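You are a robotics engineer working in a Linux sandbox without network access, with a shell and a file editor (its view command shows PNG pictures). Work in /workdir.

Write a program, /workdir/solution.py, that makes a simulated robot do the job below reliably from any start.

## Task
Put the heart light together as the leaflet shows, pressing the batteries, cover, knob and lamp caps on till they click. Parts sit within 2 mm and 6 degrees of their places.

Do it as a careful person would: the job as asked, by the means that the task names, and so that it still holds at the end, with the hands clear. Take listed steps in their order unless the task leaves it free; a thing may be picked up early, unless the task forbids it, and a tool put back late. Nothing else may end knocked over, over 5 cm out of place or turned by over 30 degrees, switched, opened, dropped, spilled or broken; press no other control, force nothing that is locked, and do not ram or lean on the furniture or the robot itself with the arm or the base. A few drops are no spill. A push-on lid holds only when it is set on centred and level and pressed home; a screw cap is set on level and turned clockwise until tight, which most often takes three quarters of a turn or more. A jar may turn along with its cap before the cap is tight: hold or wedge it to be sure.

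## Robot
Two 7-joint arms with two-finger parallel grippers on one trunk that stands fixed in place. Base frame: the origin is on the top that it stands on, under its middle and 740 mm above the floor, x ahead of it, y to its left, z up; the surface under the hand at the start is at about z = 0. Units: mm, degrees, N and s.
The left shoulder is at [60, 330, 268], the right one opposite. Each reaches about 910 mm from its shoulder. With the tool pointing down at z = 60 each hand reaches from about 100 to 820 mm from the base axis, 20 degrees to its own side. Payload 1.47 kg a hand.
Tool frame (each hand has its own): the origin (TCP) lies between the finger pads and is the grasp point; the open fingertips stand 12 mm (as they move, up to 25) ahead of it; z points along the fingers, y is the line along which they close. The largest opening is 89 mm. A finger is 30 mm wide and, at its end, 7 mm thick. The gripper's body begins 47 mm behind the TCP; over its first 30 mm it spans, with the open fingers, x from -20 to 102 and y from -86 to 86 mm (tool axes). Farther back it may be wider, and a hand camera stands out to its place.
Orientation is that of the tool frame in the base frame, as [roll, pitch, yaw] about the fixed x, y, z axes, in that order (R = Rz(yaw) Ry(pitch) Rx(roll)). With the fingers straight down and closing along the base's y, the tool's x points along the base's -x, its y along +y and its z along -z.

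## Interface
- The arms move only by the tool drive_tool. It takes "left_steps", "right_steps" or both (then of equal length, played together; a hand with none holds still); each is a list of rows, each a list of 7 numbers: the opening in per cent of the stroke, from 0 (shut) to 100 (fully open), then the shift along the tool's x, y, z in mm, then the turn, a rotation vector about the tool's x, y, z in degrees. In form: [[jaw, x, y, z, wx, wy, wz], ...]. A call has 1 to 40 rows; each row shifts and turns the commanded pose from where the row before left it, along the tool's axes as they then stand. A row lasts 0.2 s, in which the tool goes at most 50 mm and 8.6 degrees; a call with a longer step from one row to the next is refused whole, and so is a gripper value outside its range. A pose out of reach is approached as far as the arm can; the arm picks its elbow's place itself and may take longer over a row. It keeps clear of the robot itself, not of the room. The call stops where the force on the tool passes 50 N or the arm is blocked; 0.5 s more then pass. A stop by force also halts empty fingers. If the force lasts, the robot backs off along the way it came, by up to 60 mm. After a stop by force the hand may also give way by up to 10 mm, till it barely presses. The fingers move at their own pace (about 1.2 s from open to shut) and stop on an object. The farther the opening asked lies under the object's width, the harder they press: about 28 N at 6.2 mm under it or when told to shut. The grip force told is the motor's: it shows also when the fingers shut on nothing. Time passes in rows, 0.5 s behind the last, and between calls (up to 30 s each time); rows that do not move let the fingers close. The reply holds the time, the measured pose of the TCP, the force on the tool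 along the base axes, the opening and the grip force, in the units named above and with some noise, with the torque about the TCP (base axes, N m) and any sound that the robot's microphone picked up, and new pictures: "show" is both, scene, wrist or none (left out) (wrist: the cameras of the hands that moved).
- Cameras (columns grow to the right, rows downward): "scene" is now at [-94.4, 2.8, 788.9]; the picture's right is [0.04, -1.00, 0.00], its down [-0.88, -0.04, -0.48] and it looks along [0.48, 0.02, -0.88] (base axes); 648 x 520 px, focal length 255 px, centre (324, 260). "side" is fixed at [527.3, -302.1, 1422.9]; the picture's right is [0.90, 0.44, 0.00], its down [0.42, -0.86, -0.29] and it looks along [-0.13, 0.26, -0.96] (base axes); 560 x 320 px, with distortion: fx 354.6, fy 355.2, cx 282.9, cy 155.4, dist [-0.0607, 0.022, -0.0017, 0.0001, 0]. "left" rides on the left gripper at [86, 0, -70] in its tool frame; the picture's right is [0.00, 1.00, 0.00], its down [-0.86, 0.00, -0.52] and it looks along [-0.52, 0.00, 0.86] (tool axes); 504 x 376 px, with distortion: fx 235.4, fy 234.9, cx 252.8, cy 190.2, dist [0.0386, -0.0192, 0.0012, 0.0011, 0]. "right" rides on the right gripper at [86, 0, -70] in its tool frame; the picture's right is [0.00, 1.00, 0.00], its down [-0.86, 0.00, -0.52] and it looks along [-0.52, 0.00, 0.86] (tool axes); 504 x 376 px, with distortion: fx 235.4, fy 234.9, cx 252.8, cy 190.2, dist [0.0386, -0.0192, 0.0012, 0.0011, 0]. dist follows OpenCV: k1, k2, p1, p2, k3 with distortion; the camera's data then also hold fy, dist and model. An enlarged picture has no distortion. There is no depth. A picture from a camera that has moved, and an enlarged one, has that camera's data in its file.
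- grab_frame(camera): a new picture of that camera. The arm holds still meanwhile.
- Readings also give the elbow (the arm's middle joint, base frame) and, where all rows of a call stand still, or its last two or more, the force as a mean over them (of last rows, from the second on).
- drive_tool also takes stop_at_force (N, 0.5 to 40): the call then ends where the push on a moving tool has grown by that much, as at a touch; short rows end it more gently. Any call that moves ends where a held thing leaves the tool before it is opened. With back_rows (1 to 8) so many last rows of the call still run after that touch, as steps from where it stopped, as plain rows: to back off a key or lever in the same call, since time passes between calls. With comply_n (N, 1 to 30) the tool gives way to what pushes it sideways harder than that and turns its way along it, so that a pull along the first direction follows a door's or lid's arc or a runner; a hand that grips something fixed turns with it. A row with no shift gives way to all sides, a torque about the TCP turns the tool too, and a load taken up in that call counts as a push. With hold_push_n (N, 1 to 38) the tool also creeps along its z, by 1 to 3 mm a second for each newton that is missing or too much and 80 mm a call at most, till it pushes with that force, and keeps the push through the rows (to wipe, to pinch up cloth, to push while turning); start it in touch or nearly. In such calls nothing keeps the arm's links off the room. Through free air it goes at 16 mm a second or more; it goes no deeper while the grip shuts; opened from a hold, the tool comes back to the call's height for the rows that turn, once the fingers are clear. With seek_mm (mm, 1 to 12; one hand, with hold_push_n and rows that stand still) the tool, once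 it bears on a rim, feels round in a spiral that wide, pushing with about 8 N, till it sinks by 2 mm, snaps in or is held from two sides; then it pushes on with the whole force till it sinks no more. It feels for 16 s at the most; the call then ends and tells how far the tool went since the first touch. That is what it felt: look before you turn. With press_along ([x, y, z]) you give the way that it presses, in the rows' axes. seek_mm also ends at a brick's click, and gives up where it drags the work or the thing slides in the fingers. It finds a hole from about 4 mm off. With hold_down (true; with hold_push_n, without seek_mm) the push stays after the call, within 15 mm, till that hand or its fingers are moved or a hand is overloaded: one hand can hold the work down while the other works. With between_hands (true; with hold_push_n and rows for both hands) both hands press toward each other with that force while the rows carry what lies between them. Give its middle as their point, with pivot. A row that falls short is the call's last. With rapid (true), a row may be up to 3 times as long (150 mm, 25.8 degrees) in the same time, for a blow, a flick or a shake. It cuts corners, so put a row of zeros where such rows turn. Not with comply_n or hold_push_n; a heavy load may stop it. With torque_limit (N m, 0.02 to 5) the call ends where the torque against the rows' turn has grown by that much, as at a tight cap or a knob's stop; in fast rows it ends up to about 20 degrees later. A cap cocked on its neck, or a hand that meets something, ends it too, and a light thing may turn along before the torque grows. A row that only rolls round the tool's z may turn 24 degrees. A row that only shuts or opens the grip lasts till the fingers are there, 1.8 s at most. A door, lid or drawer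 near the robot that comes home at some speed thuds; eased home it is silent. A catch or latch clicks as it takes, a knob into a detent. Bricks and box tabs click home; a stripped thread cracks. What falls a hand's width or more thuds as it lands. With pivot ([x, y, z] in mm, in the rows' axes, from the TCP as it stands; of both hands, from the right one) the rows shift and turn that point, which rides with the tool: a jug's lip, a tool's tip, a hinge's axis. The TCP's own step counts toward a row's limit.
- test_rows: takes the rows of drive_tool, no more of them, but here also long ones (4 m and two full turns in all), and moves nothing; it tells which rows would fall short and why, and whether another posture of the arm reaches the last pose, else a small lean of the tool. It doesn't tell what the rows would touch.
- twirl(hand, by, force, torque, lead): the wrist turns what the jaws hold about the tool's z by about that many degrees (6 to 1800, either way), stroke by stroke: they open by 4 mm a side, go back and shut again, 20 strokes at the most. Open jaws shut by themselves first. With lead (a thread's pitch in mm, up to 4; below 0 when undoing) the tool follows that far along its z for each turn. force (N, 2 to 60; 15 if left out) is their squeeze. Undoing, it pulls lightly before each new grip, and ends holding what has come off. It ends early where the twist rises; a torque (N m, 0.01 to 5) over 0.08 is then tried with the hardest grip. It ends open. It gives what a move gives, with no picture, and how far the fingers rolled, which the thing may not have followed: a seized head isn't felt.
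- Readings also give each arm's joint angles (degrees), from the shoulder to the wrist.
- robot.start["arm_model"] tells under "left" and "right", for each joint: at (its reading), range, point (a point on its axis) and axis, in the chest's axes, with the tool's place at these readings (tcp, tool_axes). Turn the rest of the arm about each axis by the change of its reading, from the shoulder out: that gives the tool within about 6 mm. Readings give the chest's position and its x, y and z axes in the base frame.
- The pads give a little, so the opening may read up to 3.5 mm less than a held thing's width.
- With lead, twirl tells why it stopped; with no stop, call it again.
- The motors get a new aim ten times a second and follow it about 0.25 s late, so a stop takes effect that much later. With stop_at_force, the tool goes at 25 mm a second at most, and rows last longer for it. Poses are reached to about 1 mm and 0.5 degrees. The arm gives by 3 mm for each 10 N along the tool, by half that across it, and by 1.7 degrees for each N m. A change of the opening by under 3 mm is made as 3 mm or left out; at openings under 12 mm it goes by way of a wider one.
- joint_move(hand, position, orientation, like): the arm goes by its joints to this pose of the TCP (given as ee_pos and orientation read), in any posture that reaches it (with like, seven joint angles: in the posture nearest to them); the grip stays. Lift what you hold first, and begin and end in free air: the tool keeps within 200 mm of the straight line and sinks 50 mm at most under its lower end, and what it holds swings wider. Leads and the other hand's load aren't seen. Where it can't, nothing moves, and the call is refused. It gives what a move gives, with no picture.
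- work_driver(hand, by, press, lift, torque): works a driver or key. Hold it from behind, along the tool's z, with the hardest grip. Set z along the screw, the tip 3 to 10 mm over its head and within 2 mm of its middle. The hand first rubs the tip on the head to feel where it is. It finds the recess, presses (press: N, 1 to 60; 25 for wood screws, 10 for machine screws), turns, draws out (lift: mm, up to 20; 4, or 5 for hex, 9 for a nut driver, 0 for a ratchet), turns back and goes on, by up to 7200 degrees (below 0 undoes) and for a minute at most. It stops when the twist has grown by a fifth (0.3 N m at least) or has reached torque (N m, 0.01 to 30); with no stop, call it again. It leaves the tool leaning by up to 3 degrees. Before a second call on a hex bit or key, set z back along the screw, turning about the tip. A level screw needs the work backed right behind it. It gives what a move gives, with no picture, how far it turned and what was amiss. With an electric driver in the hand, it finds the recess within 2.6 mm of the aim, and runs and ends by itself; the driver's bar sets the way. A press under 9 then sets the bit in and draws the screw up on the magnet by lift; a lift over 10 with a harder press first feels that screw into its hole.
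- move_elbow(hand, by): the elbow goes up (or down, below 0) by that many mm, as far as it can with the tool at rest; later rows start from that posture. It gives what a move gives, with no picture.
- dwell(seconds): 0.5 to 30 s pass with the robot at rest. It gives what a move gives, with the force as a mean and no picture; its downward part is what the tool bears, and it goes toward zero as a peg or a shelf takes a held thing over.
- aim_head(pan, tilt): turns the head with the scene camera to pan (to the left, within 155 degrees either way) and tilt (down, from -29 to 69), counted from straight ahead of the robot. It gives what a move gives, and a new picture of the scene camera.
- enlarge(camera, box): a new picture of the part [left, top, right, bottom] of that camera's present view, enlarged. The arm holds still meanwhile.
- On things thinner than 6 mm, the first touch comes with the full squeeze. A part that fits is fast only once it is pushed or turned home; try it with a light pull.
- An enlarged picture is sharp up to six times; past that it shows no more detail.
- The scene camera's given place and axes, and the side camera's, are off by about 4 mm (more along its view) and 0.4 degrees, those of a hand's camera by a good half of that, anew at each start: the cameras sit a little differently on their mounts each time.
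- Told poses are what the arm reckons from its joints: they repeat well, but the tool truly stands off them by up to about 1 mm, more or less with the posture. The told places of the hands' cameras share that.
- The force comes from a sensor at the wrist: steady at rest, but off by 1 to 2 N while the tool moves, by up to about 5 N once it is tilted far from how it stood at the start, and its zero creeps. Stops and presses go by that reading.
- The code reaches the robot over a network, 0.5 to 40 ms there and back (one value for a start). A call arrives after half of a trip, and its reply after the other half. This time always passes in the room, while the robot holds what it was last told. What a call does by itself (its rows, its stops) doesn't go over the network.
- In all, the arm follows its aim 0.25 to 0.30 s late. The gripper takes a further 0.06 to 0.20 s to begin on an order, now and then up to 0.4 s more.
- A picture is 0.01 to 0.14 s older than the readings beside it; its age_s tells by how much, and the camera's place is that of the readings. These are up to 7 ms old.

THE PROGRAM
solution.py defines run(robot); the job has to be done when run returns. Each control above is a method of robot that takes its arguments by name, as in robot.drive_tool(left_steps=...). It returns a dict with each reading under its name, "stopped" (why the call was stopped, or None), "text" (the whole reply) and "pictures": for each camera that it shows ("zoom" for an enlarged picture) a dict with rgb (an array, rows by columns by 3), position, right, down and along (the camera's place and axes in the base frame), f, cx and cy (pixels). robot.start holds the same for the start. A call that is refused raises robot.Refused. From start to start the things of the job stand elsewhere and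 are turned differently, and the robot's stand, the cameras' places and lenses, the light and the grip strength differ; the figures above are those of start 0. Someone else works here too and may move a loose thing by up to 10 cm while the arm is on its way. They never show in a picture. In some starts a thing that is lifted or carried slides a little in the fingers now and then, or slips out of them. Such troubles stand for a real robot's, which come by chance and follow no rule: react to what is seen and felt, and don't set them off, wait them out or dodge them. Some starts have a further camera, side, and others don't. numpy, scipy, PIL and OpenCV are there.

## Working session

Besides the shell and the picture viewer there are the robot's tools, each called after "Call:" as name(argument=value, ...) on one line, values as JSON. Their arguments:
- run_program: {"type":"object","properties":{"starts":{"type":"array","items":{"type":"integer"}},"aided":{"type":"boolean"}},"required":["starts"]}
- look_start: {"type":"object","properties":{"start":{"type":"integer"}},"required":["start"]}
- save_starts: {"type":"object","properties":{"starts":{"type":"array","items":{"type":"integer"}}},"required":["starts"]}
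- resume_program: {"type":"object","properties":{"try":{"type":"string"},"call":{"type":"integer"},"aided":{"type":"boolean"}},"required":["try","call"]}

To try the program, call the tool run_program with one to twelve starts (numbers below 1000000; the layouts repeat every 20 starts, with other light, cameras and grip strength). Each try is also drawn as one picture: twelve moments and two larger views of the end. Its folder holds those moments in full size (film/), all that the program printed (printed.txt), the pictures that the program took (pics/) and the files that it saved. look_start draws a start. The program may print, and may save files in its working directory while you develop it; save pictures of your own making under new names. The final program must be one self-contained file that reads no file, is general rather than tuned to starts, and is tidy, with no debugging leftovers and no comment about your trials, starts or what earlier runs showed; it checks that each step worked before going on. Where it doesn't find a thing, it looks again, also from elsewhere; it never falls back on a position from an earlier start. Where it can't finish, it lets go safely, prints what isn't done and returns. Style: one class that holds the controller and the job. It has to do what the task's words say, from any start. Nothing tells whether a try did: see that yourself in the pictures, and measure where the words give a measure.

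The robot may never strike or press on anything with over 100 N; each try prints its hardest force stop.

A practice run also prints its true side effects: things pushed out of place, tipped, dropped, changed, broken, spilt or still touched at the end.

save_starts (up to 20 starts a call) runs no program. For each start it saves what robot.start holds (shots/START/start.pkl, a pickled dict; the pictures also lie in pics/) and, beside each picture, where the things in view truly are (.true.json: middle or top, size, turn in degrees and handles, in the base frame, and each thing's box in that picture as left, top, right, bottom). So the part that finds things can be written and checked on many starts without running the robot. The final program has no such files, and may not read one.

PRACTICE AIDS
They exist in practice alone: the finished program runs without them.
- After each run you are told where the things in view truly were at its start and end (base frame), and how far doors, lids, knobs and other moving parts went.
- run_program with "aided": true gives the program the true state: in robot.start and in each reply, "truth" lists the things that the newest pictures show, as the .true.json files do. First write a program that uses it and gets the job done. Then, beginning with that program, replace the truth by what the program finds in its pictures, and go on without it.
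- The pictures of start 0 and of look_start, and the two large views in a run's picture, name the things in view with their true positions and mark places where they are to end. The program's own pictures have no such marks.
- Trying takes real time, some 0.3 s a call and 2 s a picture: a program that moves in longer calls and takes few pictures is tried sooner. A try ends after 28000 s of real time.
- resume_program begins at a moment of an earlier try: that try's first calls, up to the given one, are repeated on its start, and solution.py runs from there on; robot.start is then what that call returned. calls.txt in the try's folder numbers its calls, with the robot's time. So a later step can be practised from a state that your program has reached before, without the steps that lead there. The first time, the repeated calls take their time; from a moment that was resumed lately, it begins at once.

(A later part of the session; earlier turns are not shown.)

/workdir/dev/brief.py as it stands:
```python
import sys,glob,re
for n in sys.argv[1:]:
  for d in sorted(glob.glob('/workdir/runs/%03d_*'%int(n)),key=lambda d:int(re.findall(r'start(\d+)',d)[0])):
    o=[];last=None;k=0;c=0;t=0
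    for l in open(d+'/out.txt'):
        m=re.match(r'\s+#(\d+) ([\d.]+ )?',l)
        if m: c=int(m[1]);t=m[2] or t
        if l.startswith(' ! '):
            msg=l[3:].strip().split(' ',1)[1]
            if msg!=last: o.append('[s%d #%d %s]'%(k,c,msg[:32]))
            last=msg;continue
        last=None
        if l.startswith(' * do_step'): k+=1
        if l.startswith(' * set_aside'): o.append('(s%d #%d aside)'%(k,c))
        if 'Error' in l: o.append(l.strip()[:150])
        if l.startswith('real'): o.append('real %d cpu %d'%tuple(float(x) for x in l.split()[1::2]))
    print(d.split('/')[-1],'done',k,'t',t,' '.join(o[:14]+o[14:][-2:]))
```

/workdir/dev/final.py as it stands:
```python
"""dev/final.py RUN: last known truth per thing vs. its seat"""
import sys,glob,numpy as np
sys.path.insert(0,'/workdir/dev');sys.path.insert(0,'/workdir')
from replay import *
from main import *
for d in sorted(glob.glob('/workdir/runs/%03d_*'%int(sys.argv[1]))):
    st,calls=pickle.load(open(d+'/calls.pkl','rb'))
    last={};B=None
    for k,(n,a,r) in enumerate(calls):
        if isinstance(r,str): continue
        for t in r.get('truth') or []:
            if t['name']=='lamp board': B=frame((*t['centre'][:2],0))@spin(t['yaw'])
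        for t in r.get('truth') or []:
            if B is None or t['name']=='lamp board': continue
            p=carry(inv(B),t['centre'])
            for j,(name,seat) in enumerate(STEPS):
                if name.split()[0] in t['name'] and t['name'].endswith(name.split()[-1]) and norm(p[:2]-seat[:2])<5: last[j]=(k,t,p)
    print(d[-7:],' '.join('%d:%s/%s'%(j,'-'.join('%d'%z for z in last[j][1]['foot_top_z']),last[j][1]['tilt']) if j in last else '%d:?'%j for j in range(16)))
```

Call:
run_program(starts=[68,69,70,71,72,73,74,77,79,81,82,86], aided=true)

```text
start 68: the program ran to its end; ended at 842 s after 581 calls; force stops 0; side effects: none; picture: runs/022_start68/film.png
truly, at the start (base frame, mm): lamp board middle [382.0, -61.0, 21.0], turned -90.0 degrees; red card heart middle [419.0, 185.0, 17.0], turned -90.0 degrees; silver card heart middle [419.0, -325.0, 17.0], turned -90.0 degrees; orange battery middle [301.0, 370.0, 11.0], turned 159.0 degrees; orange battery middle [465.0, 330.0, 11.0], turned -138.0 degrees; pink battery cover middle [345.0, -477.0, 21.0], turned -90.0 degrees; black knob middle [459.0, -494.0, 14.0], turned 14.0 degrees; red lamp cap middle [183.0, 190.0, 10.0], turned 68.0 degrees; red lamp cap middle [265.0, -475.0, 16.0], turned -90.0 degrees; white lamp cap middle [265.0, -255.0, 16.0], turned -90.0 degrees; white lamp cap middle [538.0, -294.0, 14.0], turned 77.0 degrees; white lamp cap middle [291.0, 284.0, 16.0], turned -18.0 degrees; white lamp cap middle [217.0, 136.0, 13.0], turned -135.0 degrees; yellow lamp cap middle [231.0, 369.0, 16.0], turned -137.0 degrees; yellow lamp cap middle [265.0, -365.0, 16.0], turned -90.0 degrees; yellow lamp cap middle [92.0, 226.0, 10.0], turned -61.0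 degrees
truly, at the end (base frame, mm): lamp board middle [382.0, -61.0, 21.0], turned -90.0 degrees; red card heart middle [381.0, -61.0, 25.0], turned -90.0 degrees; silver card heart middle [381.0, -61.0, 30.0], turned -90.0 degrees; orange battery middle [375.0, -61.0, 31.0], turned -90.0 degrees; orange battery middle [401.0, -61.0, 31.0], turned -90.0 degrees; pink battery cover middle [388.0, -61.0, 37.0], turned -90.0 degrees; black knob middle [304.0, -149.0, 33.0], turned 74.0 degrees; red lamp cap middle [304.0, -61.0, 43.0], turned 28.0 degrees; red lamp cap middle [432.0, -61.0, 43.0], turned -71.0 degrees; white lamp cap middle [433.0, 18.0, 43.0], turned -90.0 degrees; white lamp cap middle [434.0, -140.0, 43.0], turned -84.0 degrees; white lamp cap middle [344.0, -97.0, 43.0], turned -137.0 degrees; white lamp cap middle [344.0, -25.0, 43.0], turned -178.0 degrees; yellow lamp cap middle [383.0, 11.0, 43.0], turned 163.0 degrees; yellow lamp cap middle [458.0, -100.0, 43.0], turned -50.0 degrees; yellow lamp cap middle [458.0, -20.0, 43.0], turned -79.0 degrees
The heart light is put together.

start 69: the program ran to its end; ended at 807 s after 569 calls; force stops 0; side effects: none; picture: runs/022_start69/film.png
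truly, at the start (base frame, mm): lamp board middle [410.0, -62.0, 21.0], turned -87.0 degrees; red card heart middle [419.0, 185.0, 17.0], turned -90.0 degrees; silver card heart middle [418.0, -325.0, 17.0], turned -90.0 degrees; orange battery middle [235.0, 365.0, 11.0], turned 80.0 degrees; orange battery middle [433.0, 313.0, 11.0], turned -9.0 degrees; pink battery cover middle [310.0, -513.0, 21.0], turned 15.0 degrees; black knob middle [388.0, -528.0, 8.0], turned 101.0 degrees; red lamp cap middle [235.0, 104.0, 16.0], turned 130.0 degrees; red lamp cap middle [217.0, -511.0, 10.0], turned 137.0 degrees; white lamp cap middle [265.0, -255.0, 16.0], turned -90.0 degrees; white lamp cap middle [452.0, -457.0, 16.0], turned 120.0 degrees; white lamp cap middle [248.0, 270.0, 16.0], turned -96.0 degrees; white lamp cap middle [174.0, 168.0, 10.0], turned -22.0 degrees; yellow lamp cap middle [279.0, 386.0, 13.0], turned 51.0 degrees; yellow lamp cap middle [265.0, -365.0, 16.0], turned -90.0 degrees; yellow lamp cap middle [219.0, 181.0, 13.0], turned 54.0 degrees
truly, at the end (base frame, mm): lamp board middle [410.0, -62.0, 21.0], turned -87.0 degrees; red card heart middle [409.0, -61.0, 25.0], turned -86.0 degrees; silver card heart middle [409.0, -62.0, 30.0], turned -87.0 degrees; orange battery middle [403.0, -62.0, 31.0], turned -87.0 degrees; orange battery middle [429.0, -61.0, 31.0], turned -87.0 degrees; pink battery cover middle [416.0, -61.0, 37.0], turned 93.0 degrees; black knob middle [338.0, -154.0, 33.0], turned -119.0 degrees; red lamp cap middle [332.0, -66.0, 43.0], turned 111.0 degrees; red lamp cap middle [460.0, -59.0, 43.0], turned -103.0 degrees; white lamp cap middle [375.0, -100.0, 43.0], turned -90.0 degrees; white lamp cap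 middle [467.0, -137.0, 43.0], turned 159.0 degrees; white lamp cap middle [457.0, 20.0, 43.0], turned -137.0 degrees; white lamp cap middle [370.0, -28.0, 43.0], turned -142.0 degrees; yellow lamp cap middle [489.0, -97.0, 43.0], turned 76.0 degrees; yellow lamp cap middle [484.0, -17.0, 43.0], turned -31.0 degrees; yellow lamp cap middle [408.0, 10.0, 43.0], turned 41.0 degrees
The heart light is put together.

start 70: the program ran to its end; ended at 843 s after 583 calls; force stops 0; side effects: none; picture: runs/022_start70/film.png
truly, at the start (base frame, mm): lamp board middle [394.0, -73.0, 21.0], turned -93.0 degrees; red card heart middle [419.0, 185.0, 17.0], turned -90.0 degrees; silver card heart middle [418.0, -325.0, 17.0], turned -90.0 degrees; orange battery middle [235.0, 360.0, 11.0], turned -16.0 degrees; orange battery middle [385.0, 372.0, 11.0], turned -156.0 degrees; pink battery cover middle [368.0, -483.0, 21.0], turned -162.0 degrees; black knob middle [498.0, -528.0, 8.0], turned -31.0 degrees; red lamp cap middle [266.0, 122.0, 16.0], turned 28.0 degrees; red lamp cap middle [243.0, -525.0, 13.0], turned -48.0 degrees; white lamp cap middle [265.0, -255.0, 16.0], turned -90.0 degrees; white lamp cap middle [303.0, -279.0, 16.0], turned -8.0 degrees; white lamp cap middle [213.0, 283.0, 10.0], turned 122.0 degrees; white lamp cap middle [195.0, 122.0, 10.0], turned -102.0 degrees; yellow lamp cap middle [460.0, 369.0, 16.0], turned 119.0 degrees; yellow lamp cap middle [265.0, -365.0, 16.0], turned -90.0 degrees; yellow lamp cap middle [123.0, 161.0, 10.0], turned -162.0 degrees
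truly, at the end (base frame, mm): lamp board middle [394.0, -73.0, 21.0], turned -93.0 degrees; red card heart middle [392.0, -72.0, 25.0], turned -93.0 degrees; silver card heart middle [393.0, -74.0, 30.0], turned -93.0 degrees; orange battery middle [387.0, -73.0, 31.0], turned -94.0 degrees; orange battery middle [413.0, -74.0, 31.0], turned -94.0 degrees; pink battery cover middle [400.0, -73.0, 37.0], turned -94.0 degrees; black knob middle [311.0, -156.0, 33.0], turned 110.0 degrees; red lamp cap middle [316.0, -68.0, 43.0], turned 8.0 degrees; red lamp cap middle [444.0, -76.0, 43.0], turned -127.0 degrees; white lamp cap middle [354.0, -107.0, 43.0], turned -90.0 degrees; white lamp cap middle [441.0, -155.0, 43.0], turned 12.0 degrees; white lamp cap middle [451.0, 3.0, 43.0], turned -177.0 degrees; white lamp cap middle [358.0, -35.0, 43.0], turned -63.0 degrees; yellow lamp cap middle [472.0, -38.0, 43.0], turned 56.0 degrees; yellow lamp cap middle [392.0, -145.0, 43.0], turned -51.0 degrees; yellow lamp cap middle [400.0, -1.0, 43.0], turned 158.0 degrees
battery: it slipped out of the fingers; looking again.
The heart light is put together.

start 71: the program ran to its end; ended at 940 s after 648 calls; force stops 0; side effects: none; picture: runs/022_start71/film.png
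truly, at the start (base frame, mm): lamp board middle [384.0, -73.0, 21.0], turned -84.0 degrees; red card heart middle [419.0, 185.0, 17.0], turned -90.0 degrees; silver card heart middle [418.0, -325.0, 17.0], turned -90.0 degrees; orange battery middle [285.0, 422.0, 5.0], turned 178.0 degrees; orange battery middle [364.0, 335.0, 11.0], turned 54.0 degrees; pink battery cover middle [499.0, -475.0, 21.0], turned 3.0 degrees; black knob middle [408.0, -481.0, 14.0], turned 172.0 degrees; red lamp cap middle [134.0, 150.0, 10.0], turned -105.0 degrees; red lamp cap middle [309.0, -567.0, 10.0], turned -2.0 degrees; white lamp cap middle [271.0, -241.0, 16.0], turned 46.0 degrees; white lamp cap middle [265.0, -420.0, 16.0], turned -90.0 degrees; white lamp cap middle [231.0, 276.0, 16.0], turned 24.0 degrees; white lamp cap middle [236.0, 139.0, 16.0], turned 144.0 degrees; yellow lamp cap middle [265.0, 335.0, 16.0], turned -90.0 degrees; yellow lamp cap middle [265.0, -365.0, 16.0], turned -90.0 degrees; yellow lamp cap middle [131.0, 208.0, 10.0], turned 95.0 degrees
truly, at the end (base frame, mm): lamp board middle [384.0, -73.0, 21.0], turned -84.0 degrees; red card heart middle [383.0, -74.0, 25.0], turned -85.0 degrees; silver card heart middle [382.0, -73.0, 30.0], turned -84.0 degrees; orange battery middle [377.0, -74.0, 31.0], turned -84.0 degrees; orange battery middle [402.0, -71.0, 31.0], turned -85.0 degrees; pink battery cover middle [389.0, -73.0, 37.0], turned 95.0 degrees; black knob middle [314.0, -168.0, 33.0], turned -148.0 degrees; red lamp cap middle [306.0, -81.0, 43.0], turned -144.0 degrees; red lamp cap middle [433.0, -69.0, 43.0], turned 134.0 degrees; white lamp cap middle [349.0, -113.0, 43.0], turned 66.0 degrees; white lamp cap middle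 [428.0, 10.0, 43.0], turned -25.0 degrees; white lamp cap middle [443.0, -147.0, 43.0], turned -16.0 degrees; white lamp cap middle [342.0, -41.0, 43.0], turned 164.0 degrees; yellow lamp cap middle [379.0, -1.0, 43.0], turned -150.0 degrees; yellow lamp cap middle [463.0, -106.0, 43.0], turned -51.0 degrees; yellow lamp cap middle [455.0, -26.0, 43.0], turned 115.0 degrees
red heart: it slipped out of the fingers; looking again.
knob: it is not where it was seen; looking again.
white cap: it is not where it was seen; looking again.
The heart light is put together.

start 72: the program ran to its end; ended at 861 s after 604 calls; force stops 0; side effects: none; picture: runs/022_start72/film.png
truly, at the start (base frame, mm): lamp board middle [416.0, -18.0, 21.0], turned -96.0 degrees; red card heart middle [424.0, 243.0, 17.0], turned -91.0 degrees; silver card heart middle [418.0, -275.0, 17.0], turned -90.0 degrees; orange battery middle [315.0, 449.0, 9.0], turned -116.0 degrees; orange battery middle [467.0, 429.0, 11.0], turned 88.0 degrees; pink battery cover middle [510.0, -447.0, 21.0], turned 147.0 degrees; black knob middle [366.0, -464.0, 14.0], turned -52.0 degrees; red lamp cap middle [130.0, 249.0, 10.0], turned -39.0 degrees; red lamp cap middle [270.0, -472.0, 14.0], turned -29.0 degrees; white lamp cap middle [282.0, -198.0, 16.0], turned -100.0 degrees; white lamp cap middle [300.0, -290.0, 16.0], turned -98.0 degrees; white lamp cap middle [273.0, 341.0, 16.0], turned -91.0 degrees; white lamp cap middle [203.0, 146.0, 10.0], turned -176.0 degrees; yellow lamp cap middle [313.0, 376.0, 16.0], turned -174.0 degrees; yellow lamp cap middle [303.0, -400.0, 16.0], turned 74.0 degrees; yellow lamp cap middle [264.0, 237.0, 16.0], turned 131.0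 degrees
truly, at the end (base frame, mm): lamp board middle [416.0, -18.0, 21.0], turned -96.0 degrees; red card heart middle [415.0, -17.0, 25.0], turned -96.0 degrees; silver card heart middle [416.0, -18.0, 30.0], turned -96.0 degrees; orange battery middle [409.0, -17.0, 31.0], turned -95.0 degrees; orange battery middle [435.0, -20.0, 31.0], turned -96.0 degrees; pink battery cover middle [422.0, -18.0, 37.0], turned -95.0 degrees; black knob middle [330.0, -98.0, 33.0], turned 29.0 degrees; red lamp cap middle [339.0, -10.0, 43.0], turned -36.0 degrees; red lamp cap middle [466.0, -23.0, 43.0], turned -132.0 degrees; white lamp cap middle [375.0, -50.0, 43.0], turned -120.0 degrees; white lamp cap middle [460.0, -101.0, 43.0], turned -58.0 degrees; white lamp cap middle [476.0, 56.0, 43.0], turned -131.0 degrees; white lamp cap middle [382.0, 22.0, 43.0], turned -75.0 degrees; yellow lamp cap middle [425.0, 54.0, 43.0], turned 143.0 degrees; yellow lamp cap middle [411.0, -90.0, 43.0], turned 134.0 degrees; yellow lamp cap middle [488.0, -65.0, 43.0], turned 86.0 degrees
yellow cap: it is not where it was seen; looking again.
The heart light is put together.

start 73: the program ran to its end; ended at 893 s after 655 calls; force stops 0; side effects: none; picture: runs/022_start73/film.png
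truly, at the start (base frame, mm): lamp board middle [330.0, -18.0, 21.0], turned -87.0 degrees; red card heart middle [369.0, 235.0, 17.0], turned -90.0 degrees; silver card heart middle [368.0, -275.0, 17.0], turned -90.0 degrees; orange battery middle [307.0, 393.0, 11.0], turned 83.0 degrees; orange battery middle [194.0, 385.0, 11.0], turned -144.0 degrees; pink battery cover middle [294.0, -448.0, 21.0], turned -115.0 degrees; black knob middle [472.0, -443.0, 14.0], turned 24.0 degrees; red lamp cap middle [219.0, 192.0, 16.0], turned -64.0 degrees; red lamp cap middle [184.0, -434.0, 16.0], turned 93.0 degrees; white lamp cap middle [226.0, -196.0, 16.0], turned 66.0 degrees; white lamp cap middle [394.0, -406.0, 16.0], turned -92.0 degrees; white lamp cap middle [215.0, 330.0, 16.0], turned -90.0 degrees; white lamp cap middle [75.0, 208.0, 10.0], turned 65.0 degrees; yellow lamp cap middle [267.0, 432.0, 14.0], turned 131.0 degrees; yellow lamp cap middle [226.0, -301.0, 16.0], turned 17.0 degrees; yellow lamp cap middle [166.0, 216.0, 10.0], turned -159.0 degrees
truly, at the end (base frame, mm): lamp board middle [330.0, -18.0, 21.0], turned -87.0 degrees; red card heart middle [329.0, -18.0, 25.0], turned -87.0 degrees; silver card heart middle [329.0, -19.0, 30.0], turned -87.0 degrees; orange battery middle [349.0, -17.0, 31.0], turned -87.0 degrees; orange battery middle [323.0, -18.0, 31.0], turned -88.0 degrees; pink battery cover middle [336.0, -17.0, 37.0], turned -87.0 degrees; black knob middle [257.0, -110.0, 33.0], turned 84.0 degrees; red lamp cap middle [252.0, -22.0, 43.0], turned -83.0 degrees; red lamp cap middle [380.0, -15.0, 43.0], turned 45.0 degrees; white lamp cap middle [294.0, -56.0, 43.0], turned 45.0 degrees; white lamp cap middle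 [386.0, -94.0, 43.0], turned -37.0 degrees; white lamp cap middle [377.0, 64.0, 43.0], turned -110.0 degrees; white lamp cap middle [290.0, 16.0, 43.0], turned -15.0 degrees; yellow lamp cap middle [328.0, 54.0, 43.0], turned 144.0 degrees; yellow lamp cap middle [404.0, 26.0, 43.0], turned 56.0 degrees; yellow lamp cap middle [408.0, -53.0, 43.0], turned -99.0 degrees
red cap: it is not where it was seen; looking again.
white cap: the arm was stopped on its way; looking again.
The heart light is put together.

start 74: the program ran to its end; ended at 985 s after 687 calls; force stops 0; side effects: none; picture: runs/022_start74/film.png
truly, at the start (base frame, mm): lamp board middle [302.0, -122.0, 21.0], turned -5.0 degrees; red card heart middle [378.0, 134.0, 17.0], turned -89.0 degrees; silver card heart middle [364.0, -380.0, 17.0], turned -92.0 degrees; orange battery middle [412.0, 288.0, 11.0], turned 148.0 degrees; orange battery middle [167.0, 285.0, 5.0], turned -90.0 degrees; pink battery cover middle [169.0, -539.0, 20.0], turned -32.0 degrees; black knob middle [416.0, -526.0, 14.0], turned -115.0 degrees; red lamp cap middle [132.0, 164.0, 10.0], turned -93.0 degrees; red lamp cap middle [427.0, -571.0, 16.0], turned -175.0 degrees; white lamp cap middle [213.0, -305.0, 16.0], turned -92.0 degrees; white lamp cap middle [230.0, -512.0, 16.0], turned -68.0 degrees; white lamp cap middle [232.0, 245.0, 16.0], turned 100.0 degrees; white lamp cap middle [96.0, 76.0, 10.0], turned -74.0 degrees; yellow lamp cap middle [210.0, -415.0, 16.0], turned -92.0 degrees; yellow lamp cap middle [239.0, 59.0, 16.0], turned -22.0 degrees; light leaflet middle [604.0, -139.0, 133.0], turned -90.0 degrees
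truly, at the end (base frame, mm): lamp board middle [302.0, -122.0, 21.0], turned -5.0 degrees; red card heart middle [302.0, -123.0, 25.0], turned -5.0 degrees; silver card heart middle [302.0, -123.0, 30.0], turned -5.0 degrees; orange battery middle [304.0, -103.0, 31.0], turned -6.0 degrees; pink battery cover middle [303.0, -116.0, 37.0], turned -5.0 degrees; black knob middle [383.0, -208.0, 33.0], turned -56.0 degrees; red lamp cap middle [307.0, -73.0, 43.0], turned -113.0 degrees; red lamp cap middle [295.0, -200.0, 43.0], turned -115.0 degrees; white lamp cap middle [228.0, -63.0, 43.0], turned -31.0 degrees; white lamp cap middle [263.0, -157.0, 43.0], turned 11.0 degrees; white lamp cap middle [386.0, -78.0, 43.0], turned 58.0 degrees; white lamp cap middle [335.0, -163.0, 43.0], turned -94.0 degrees; yellow lamp cap middle [269.0, -43.0, 43.0], turned 148.0 degrees; yellow lamp cap middle [231.0, -114.0, 43.0], turned -11.0 degrees; yellow lamp cap middle [374.0, -127.0, 43.0], turned -61.0 degrees; yellow lamp cap middle [349.0, -50.0, 43.0], turned 110.0 degrees
white cap: it is not where it was seen; looking again.
white cap: it is not where it was seen; looking again.
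white cap: the fingers met something on their way down; looking again.
The heart light is put together.

start 77: the program ran to its end; ended at 1096 s after 788 calls; force stops 0; side effects: none; picture: runs/022_start77/film.png
truly, at the start (base frame, mm): lamp board middle [375.0, -9.0, 21.0], turned -94.0 degrees; red card heart middle [369.0, 235.0, 17.0], turned -90.0 degrees; silver card heart middle [368.0, -275.0, 17.0], turned -90.0 degrees; orange battery middle [388.0, 374.0, 11.0], turned -56.0 degrees; orange battery middle [428.0, 388.0, 11.0], turned 94.0 degrees; pink battery cover middle [293.0, -415.0, 21.0], turned -91.0 degrees; black knob middle [418.0, -451.0, 14.0], turned 39.0 degrees; red lamp cap middle [91.0, 218.0, 10.0], turned 114.0 degrees; red lamp cap middle [229.0, -478.0, 13.0], turned -97.0 degrees; white lamp cap middle [215.0, -205.0, 16.0], turned -90.0 degrees; white lamp cap middle [231.0, -407.0, 16.0], turned -129.0 degrees; white lamp cap middle [212.0, 348.0, 16.0], turned 52.0 degrees; white lamp cap middle [135.0, 151.0, 10.0], turned 45.0 degrees; yellow lamp cap middle [259.0, 415.0, 16.0], turned 3.0 degrees; yellow lamp cap middle [215.0, -315.0, 16.0], turned -90.0 degrees; yellow lamp cap middle [167.0, 216.0, 10.0], turned 89.0 degrees
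truly, at the end (base frame, mm): lamp board middle [375.0, -9.0, 21.0], turned -94.0 degrees; red card heart middle [374.0, -8.0, 25.0], turned -94.0 degrees; silver card heart middle [374.0, -9.0, 30.0], turned -94.0 degrees; orange battery middle [394.0, -10.0, 31.0], turned -94.0 degrees; orange battery middle [368.0, -8.0, 31.0], turned -94.0 degrees; pink battery cover middle [381.0, -9.0, 37.0], turned -93.0 degrees; black knob middle [291.0, -91.0, 33.0], turned 100.0 degrees; red lamp cap middle [297.0, -4.0, 43.0], turned 80.0 degrees; red lamp cap middle [425.0, -12.0, 43.0], turned 162.0 degrees; white lamp cap middle [335.0, -42.0, 43.0], turned -129.0 degrees; white lamp cap middle [432.0, 67.0, 43.0], turned -48.0 degrees; white lamp cap middle [422.0, -91.0, 43.0], turned -8.0 degrees; white lamp cap middle [339.0, 30.0, 43.0], turned 89.0 degrees; yellow lamp cap middle [382.0, 63.0, 43.0], turned 73.0 degrees; yellow lamp cap middle [372.0, -81.0, 43.0], turned -122.0 degrees; yellow lamp cap middle [448.0, -54.0, 43.0], turned 148.0 degrees
red cap: it is not where it was seen; looking again.
The heart light is put together.

start 79: the program ran to its end; ended at 915 s after 643 calls; force stops 0; side effects: none; picture: runs/022_start79/film.png
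truly, at the start (base frame, mm): lamp board middle [346.0, -30.0, 21.0], turned -91.0 degrees; red card heart middle [369.0, 235.0, 17.0], turned -90.0 degrees; silver card heart middle [368.0, -275.0, 17.0], turned -90.0 degrees; orange battery middle [404.0, 382.0, 11.0], turned -47.0 degrees; orange battery middle [321.0, 412.0, 11.0], turned 54.0 degrees; pink battery cover middle [286.0, -461.0, 21.0], turned 53.0 degrees; black knob middle [451.0, -450.0, 14.0], turned 151.0 degrees; red lamp cap middle [62.0, 232.0, 10.0], turned 169.0 degrees; white lamp cap middle [249.0, -287.0, 16.0], turned 3.0 degrees; white lamp cap middle [233.0, -380.0, 16.0], turned 116.0 degrees; white lamp cap middle [248.0, 330.0, 16.0], turned 161.0 degrees; white lamp cap middle [161.0, 208.0, 10.0], turned 133.0 degrees; yellow lamp cap middle [213.0, 420.0, 16.0], turned -148.0 degrees; yellow lamp cap middle [215.0, -315.0, 16.0], turned -90.0 degrees; yellow lamp cap middle [212.0, 207.0, 16.0], turned 32.0 degrees; yellow lamp cap middle [215.0, -260.0, 16.0], turned -90.0 degrees
truly, at the end (base frame, mm): lamp board middle [346.0, -30.0, 21.0], turned -91.0 degrees; red card heart middle [345.0, -29.0, 25.0], turned -91.0 degrees; silver card heart middle [345.0, -31.0, 30.0], turned -91.0 degrees; orange battery middle [365.0, -30.0, 31.0], turned -91.0 degrees; orange battery middle [339.0, -30.0, 31.0], turned -92.0 degrees; pink battery cover middle [352.0, -30.0, 37.0], turned 88.0 degrees; black knob middle [266.0, -116.0, 33.0], turned -146.0 degrees; red lamp cap middle [268.0, -28.0, 43.0], turned 180.0 degrees; red lamp cap middle [396.0, -31.0, 43.0], turned -75.0 degrees; white lamp cap middle [307.0, -65.0, 43.0], turned -61.0 degrees; white lamp cap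 middle [396.0, -110.0, 43.0], turned 176.0 degrees; white lamp cap middle [400.0, 48.0, 43.0], turned 138.0 degrees; white lamp cap middle [309.0, 7.0, 43.0], turned 166.0 degrees; yellow lamp cap middle [423.0, 8.0, 43.0], turned 132.0 degrees; yellow lamp cap middle [421.0, -72.0, 43.0], turned -49.0 degrees; yellow lamp cap middle [350.0, 42.0, 43.0], turned 12.0 degrees
cover: it slipped out of the fingers; looking again.
The heart light is put together.

start 81: the program crashed; ended at 1018 s after 729 calls; force stops 0; side effects: none; picture: runs/022_start81/film.png
truly, at the start (base frame, mm): lamp board middle [354.0, -84.0, 21.0], turned -90.0 degrees; red card heart middle [419.0, 185.0, 17.0], turned -90.0 degrees; silver card heart middle [418.0, -325.0, 17.0], turned -90.0 degrees; orange battery middle [369.0, 312.0, 11.0], turned 1.0 degrees; orange battery middle [243.0, 411.0, 5.0], turned -140.0 degrees; pink battery cover middle [373.0, -507.0, 21.0], turned -136.0 degrees; black knob middle [468.0, -494.0, 14.0], turned -95.0 degrees; red lamp cap middle [274.0, 174.0, 16.0], turned 151.0 degrees; red lamp cap middle [286.0, -505.0, 16.0], turned 146.0 degrees; white lamp cap middle [269.0, -381.0, 16.0], turned 41.0 degrees; white lamp cap middle [234.0, -430.0, 16.0], turned 162.0 degrees; white lamp cap middle [265.0, 280.0, 16.0], turned -90.0 degrees; white lamp cap middle [136.0, 105.0, 10.0], turned -13.0 degrees; yellow lamp cap middle [443.0, 327.0, 16.0], turned 3.0 degrees; yellow lamp cap middle [290.0, -440.0, 16.0], turned 84.0 degrees; yellow lamp cap middle [124.0, 175.0, 10.0], turned -131.0 degrees
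truly, at the end (base frame, mm): lamp board middle [354.0, -84.0, 21.0], turned -90.0 degrees; red card heart middle [353.0, -84.0, 25.0], turned -90.0 degrees; silver card heart middle [353.0, -84.0, 30.0], turned -90.0 degrees; orange battery middle [373.0, -84.0, 31.0], turned -90.0 degrees; orange battery middle [347.0, -84.0, 31.0], turned -90.0 degrees; pink battery cover middle [360.0, -84.0, 37.0], turned -91.0 degrees; black knob middle [276.0, -171.0, 33.0], turned -31.0 degrees; red lamp cap middle [276.0, -83.0, 43.0], turned 133.0 degrees; red lamp cap middle [404.0, -84.0, 43.0], turned 165.0 degrees; white lamp cap middle [316.0, -47.0, 43.0], turned 180.0 degrees; white lamp cap middle [406.0, -5.0, 43.0], turned -56.0 degrees; white lamp cap middle [406.0, -163.0, 43.0], turned -130.0 degrees; white lamp cap middle [316.0, -119.0, 43.0], turned -92.0 degrees; yellow lamp cap middle [275.0, 1.0, 32.0], turned 62.0 degrees; yellow lamp cap middle [430.0, -124.0, 43.0], turned 144.0 degrees; yellow lamp cap middle [356.0, -12.0, 43.0], turned -150.0 degrees
white cap: the fingers met something on their way down; looking again.
white cap: the fingers met something on their way down; looking again.
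yellow cap: it is not where it was seen; looking again.
yellow cap: the fingers met something on their way down; looking again.
yellow cap: it is not where it was seen; looking again.
yellow cap: the fingers met something on their way down; looking again.
yellow cap: it is not where it was seen; looking again.
yellow cap: it is not where it was seen; looking again.
Traceback (most recent call last):
  File "solution.py", line 1528, in run
    try: _job(p)
         ~~~~^^^
  File "solution.py", line 1523, in _job
    def _job(robot): HeartLight(robot).assemble()
                     ~~~~~~~~~~~~~~~~~~~~~~~~~~^^
  File "solution.py", line 774, in assemble
    self.do_step(name, seat)
    ~~~~~~~~~~~~^^^^^^^^^^^^
  File "solution.py", line 1506, in w
    try: r=fn(self,*a,**k)
           ~~^^^^^^^^^^^^^
  File "solution.py", line 791, in do_step
    if self.mount(self.find(name, seat), seat):
       ~~~~~~~~~~^^^^^^^^^^^^^^^^^^^^^^^^^^^^^
  File "solution.py", line 847, in mount
    if not self.pick(part, seat):
           ~~~~~~~~~^^^^^^^^^^^^
  File "solution.py", line 1518, in w
    if n in('measure_held','pick'): g=self.held.grip;log('     grip',g[:3,3],'z',g[:3,2],'x',g[:3,0])
                                      ^^^^^^^^^^^^^^
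AttributeError: 'NoneType' object has no attribute 'grip'

start 82: the program ran to its end; ended at 1253 s after 868 calls; force stops 0; side effects: none; picture: runs/022_start82/film.png
truly, at the start (base frame, mm): lamp board middle [253.0, -76.0, 21.0], turned -86.0 degrees; red card heart middle [325.0, 186.0, 17.0], turned -89.0 degrees; silver card heart middle [318.0, -325.0, 17.0], turned -90.0 degrees; orange battery middle [244.0, 339.0, 12.0], turned -89.0 degrees; orange battery middle [387.0, 372.0, 11.0], turned -178.0 degrees; pink battery cover middle [247.0, -531.0, 19.0], turned 118.0 degrees; black knob middle [319.0, -528.0, 8.0], turned -116.0 degrees; red lamp cap middle [83.0, 219.0, 10.0], turned 51.0 degrees; red lamp cap middle [169.0, -514.0, 16.0], turned -2.0 degrees; white lamp cap middle [193.0, -262.0, 16.0], turned 150.0 degrees; white lamp cap middle [132.0, -424.0, 16.0], turned -124.0 degrees; white lamp cap middle [160.0, 298.0, 16.0], turned -99.0 degrees; white lamp cap middle [57.0, 148.0, 10.0], turned -165.0 degrees; yellow lamp cap middle [200.0, 352.0, 16.0], turned -62.0 degrees; yellow lamp cap middle [305.0, -463.0, 16.0], turned -104.0 degrees; yellow lamp cap middle [41.0, 205.0, 10.0], turned -130.0 degrees
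truly, at the end (base frame, mm): lamp board middle [253.0, -76.0, 21.0], turned -86.0 degrees; red card heart middle [251.0, -76.0, 25.0], turned -86.0 degrees; silver card heart middle [252.0, -75.0, 30.0], turned -86.0 degrees; orange battery middle [246.0, -76.0, 31.0], turned -86.0 degrees; orange battery middle [272.0, -75.0, 31.0], turned -87.0 degrees; pink battery cover middle [259.0, -75.0, 37.0], turned -87.0 degrees; black knob middle [181.0, -169.0, 33.0], turned 44.0 degrees; red lamp cap middle [175.0, -81.0, 43.0], turned -60.0 degrees; red lamp cap middle [303.0, -72.0, 43.0], turned 39.0 degrees; white lamp cap middle [218.0, -114.0, 43.0], turned 12.0 degrees; white lamp cap middle [300.0, 6.0, 43.0], turned 80.0 degrees; white lamp cap middle [213.0, -43.0, 43.0], turned -112.0 degrees; white lamp cap middle [310.0, -151.0, 43.0], turned 129.0 degrees; yellow lamp cap middle [326.0, -31.0, 43.0], turned -145.0 degrees; yellow lamp cap middle [332.0, -111.0, 43.0], turned -24.0 degrees; yellow lamp cap middle [250.0, -4.0, 43.0], turned 153.0 degrees
white cap: the fingers met something on their way down; looking again.
white cap: it is not where it was seen; looking again.
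white cap: it is not where it was seen; looking again.
The heart light is put together.

start 86: the program ran to its end; ended at 1100 s after 809 calls; force stops 0; side effects: none; picture: runs/022_start86/film.png
truly, at the start (base frame, mm): lamp board middle [345.0, -27.0, 21.0], turned -174.0 degrees; red card heart middle [369.0, 235.0, 17.0], turned -90.0 degrees; silver card heart middle [368.0, -275.0, 17.0], turned -90.0 degrees; orange battery middle [343.0, 415.0, 11.0], turned 156.0 degrees; orange battery middle [238.0, 465.0, 5.0], turned -48.0 degrees; pink battery cover middle [295.0, -427.0, 21.0], turned -90.0 degrees; black knob middle [394.0, -451.0, 14.0], turned -60.0 degrees; red lamp cap middle [229.0, 180.0, 16.0], turned 174.0 degrees; red lamp cap middle [231.0, -451.0, 16.0], turned -76.0 degrees; white lamp cap middle [237.0, -216.0, 16.0], turned -49.0 degrees; white lamp cap middle [215.0, -370.0, 16.0], turned -90.0 degrees; white lamp cap middle [214.0, 347.0, 16.0], turned -111.0 degrees; white lamp cap middle [185.0, 270.0, 16.0], turned 40.0 degrees; yellow lamp cap middle [258.0, 407.0, 16.0], turned -62.0 degrees; yellow lamp cap middle [215.0, -315.0, 16.0], turned -90.0 degrees; yellow lamp cap middle [37.0, 201.0, 10.0], turned -48.0 degrees
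truly, at the end (base frame, mm): lamp board middle [346.0, -27.0, 21.0], turned -174.0 degrees; red card heart middle [345.0, -26.0, 25.0], turned -174.0 degrees; silver card heart middle [345.0, -26.0, 30.0], turned -174.0 degrees; orange battery middle [348.0, -46.0, 31.0], turned -174.0 degrees; orange battery middle [345.0, -20.0, 31.0], turned -174.0 degrees; pink battery cover middle [346.0, -33.0, 37.0], turned 6.0 degrees; black knob middle [250.0, 41.0, 33.0], turned 21.0 degrees; red lamp cap middle [337.0, 51.0, 43.0], turned 154.0 degrees; red lamp cap middle [351.0, -77.0, 43.0], turned 24.0 degrees; white lamp cap middle [377.0, 15.0, 43.0], turned -49.0 degrees; white lamp cap middle [430.0, -70.0, 43.0], turned -108.0 degrees; white lamp cap middle [273.0, -87.0, 43.0], turned -120.0 degrees; white lamp cap middle [306.0, 7.0, 43.0], turned 82.0 degrees; yellow lamp cap middle [417.0, -21.0, 43.0], turned -102.0 degrees; yellow lamp cap middle [274.0, -37.0, 43.0], turned -71.0 degrees; yellow lamp cap middle [314.0, -107.0, 43.0], turned 136.0 degrees
The heart light is put together.
```

```bash
cd /workdir && sed -i "s/if n in('measure_held','pick'): g=/if n in('measure_held','pick') and self.held: g=/" dev/wrap.py && python3 dev/brief.py 22 | cut -c1-700; python3 dev/final.py 22 | cut -c1-220
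```

```text
022_start68 done 16 t 841.9  (s9 #315 aside) (s15 #549 aside) real 1277 cpu 43
022_start69 done 16 t 806.6  (s14 #506 aside) real 1246 cpu 50
022_start70 done 16 t 843.5  [s1 #83 it slipped out of the fingers] (s13 #462 aside) (s13 #488 aside) real 1273 cpu 55
022_start71 done 16 t 939.6  (s1 #89 aside) [s2 #134 it slipped out of the fingers] [s5 #220 it is not where it was seen] (s7 #304 aside) [s10 #396 it is not where it was seen] (s15 #616 aside) real 1400 cpu 49
022_start72 done 16 t 861.1  (s6 #256 aside) [s14 #522 it is not where it was seen] real 1352 cpu 49
022_start73 done 16 t 893.1  [s6 #241 it is not where it was seen] (s7 #330 aside) [s10 #425 the arm was stopped on its way] (s12 #517 aside) real 1354 cpu 45
022_start74 done 16 t 985.1  (s1 #106 aside) [s9 #336 it is not where it was seen] [s11 #403 it is not where it was seen] [s11 #450 the fingers met something on the] (s11 #503 aside) (s15 #655 aside) real 1615 cpu 71
022_start77 done 16 t 1096.3  (s6 #266 aside) [s7 #310 it is not where it was seen] (s12 #555 aside) (s14 #704 aside) (s15 #755 aside) real 1582 cpu 70
022_start79 done 16 t 914.5  [s4 #156 it slipped out of the fingers] (s6 #278 aside) (s10 #455 aside) real 1377 cpu 46
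022_start81 done 15 t 1018.0  (s1 #83 aside) [s11 #391 the fingers met something on the] [s11 #406 the fingers met something on the] (s15 #558 aside) (s15 #579 aside) (s15 #599 aside) [s15 #602 it is not where it was seen] [s15 #623 the fingers met something on the] (s15 #651 aside) [s15 #654 it is not where it was seen] [s15 #674 the fingers met something on the] [s15 #684 it is not where it was seen] [s15 #696 it is not where it was seen] AttributeError: 'NoneType' object has no attribute 'grip' real 1507 cpu 88
022_start82 done 16 t 1252.6  (s6 #276 aside) [s8 #376 the fingers met something on the] (s10 #488 aside) [s11 #520 it is not where it was seen] [s11 #531 it is not where it was seen] (s11 #558 aside) (s12 #630 aside) (s14 #763 aside) (s15 #835 aside) real 1754 cpu 84
022_start86 done 16 t 1100.4  (s0 #50 aside) (s8 #332 aside) (s9 #404 aside) (s11 #487 aside) (s15 #756 aside) (s15 #783 aside) real 1520 cpu 63
start68 0:26-37/2 1:24-38/22 2:22-27/0 3:27-32/0 4:22-52/0 5:25-41/0 6:33-53/0 7:33-53/0 8:33-53/0 9:33-53/0 10:33-53/0 11:33-53/0 12:? 13:33-53/0 14:33-53/0 15:33-53/0
start69 0:24-38/26 1:25-37/9 2:22-27/0 3:27-32/0 4:22-52/0 5:25-41/0 6:33-53/0 7:33-53/0 8:33-53/0 9:33-53/0 10:33-53/0 11:33-53/0 12:? 13:33-53/0 14:33-53/0 15:33-53/0
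start70 0:24-38/21 1:26-37/2 2:22-27/0 3:27-32/0 4:22-52/0 5:25-41/0 6:33-53/0 7:33-53/0 8:33-53/0 9:33-53/0 10:33-53/0 11:33-53/0 12:33-53/0 13:? 14:33-53/0 15:33-53/0
start71 0:25-38/165 1:24-39/123 2:22-27/0 3:27-32/0 4:22-52/0 5:25-41/0 6:33-53/0 7:33-53/0 8:33-53/0 9:33-53/0 10:33-53/0 11:33-53/0 12:? 13:33-53/0 14:33-53/0 15:33-53/0
start72 0:24-38/29 1:24-39/37 2:22-27/0 3:27-32/0 4:22-52/0 5:25-41/0 6:33-53/0 7:33-53/0 8:33-53/0 9:33-53/0 10:33-53/0 11:33-53/0 12:33-53/0 13:33-53/0 14:33-53/0 15:?
start73 0:24-38/26 1:25-37/9 2:22-27/0 3:27-32/0 4:22-52/0 5:25-41/0 6:33-53/0 7:33-53/0 8:33-53/0 9:33-53/0 10:33-53/0 11:33-53/0 12:? 13:33-53/0 14:33-53/0 15:33-53/0
start74 0:24-39/33 1:25-37/168 2:22-27/0 3:27-32/0 4:22-52/0 5:25-41/0 6:33-53/0 7:33-53/0 8:33-53/0 9:33-53/0 10:33-53/0 11:33-53/0 12:33-53/0 13:33-53/0 14:33-53/0 15:33-53/0
start77 0:25-37/10 1:26-37/2 2:22-27/0 3:27-32/0 4:22-52/0 5:25-41/0 6:33-53/0 7:33-53/0 8:33-53/0 9:33-53/0 10:33-53/0 11:33-53/0 12:33-53/0 13:33-53/0 14:33-53/0 15:?
start79 0:25-38/18 1:25-37/10 2:22-27/0 3:27-32/0 4:22-52/0 5:25-41/0 6:33-53/0 7:33-53/0 8:33-53/0 9:33-53/0 10:33-53/0 11:33-53/0 12:33-53/0 13:33-53/0 14:33-53/0 15:33-53/0
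start81 0:24-38/23 1:24-38/117 2:22-27/0 3:27-32/0 4:22-52/0 5:25-41/0 6:33-53/0 7:33-53/0 8:33-53/0 9:33-53/0 10:33-53/0 11:33-53/0 12:? 13:33-53/0 14:33-53/0 15:62-82/0
start82 0:25-37/11 1:26-37/4 2:22-27/0 3:27-32/0 4:22-52/0 5:25-41/0 6:33-53/0 7:33-53/0 8:33-53/0 9:33-53/0 10:33-53/0 11:33-53/0 12:? 13:33-53/0 14:33-53/0 15:33-53/0
start86 0:26-37/1 1:25-38/163 2:22-27/0 3:27-32/0 4:22-52/0 5:25-41/0 6:33-53/0 7:33-53/0 8:33-53/0 9:33-53/0 10:33-53/0 11:33-53/0 12:33-53/0 13:33-53/0 14:33-53/0 15:?
```

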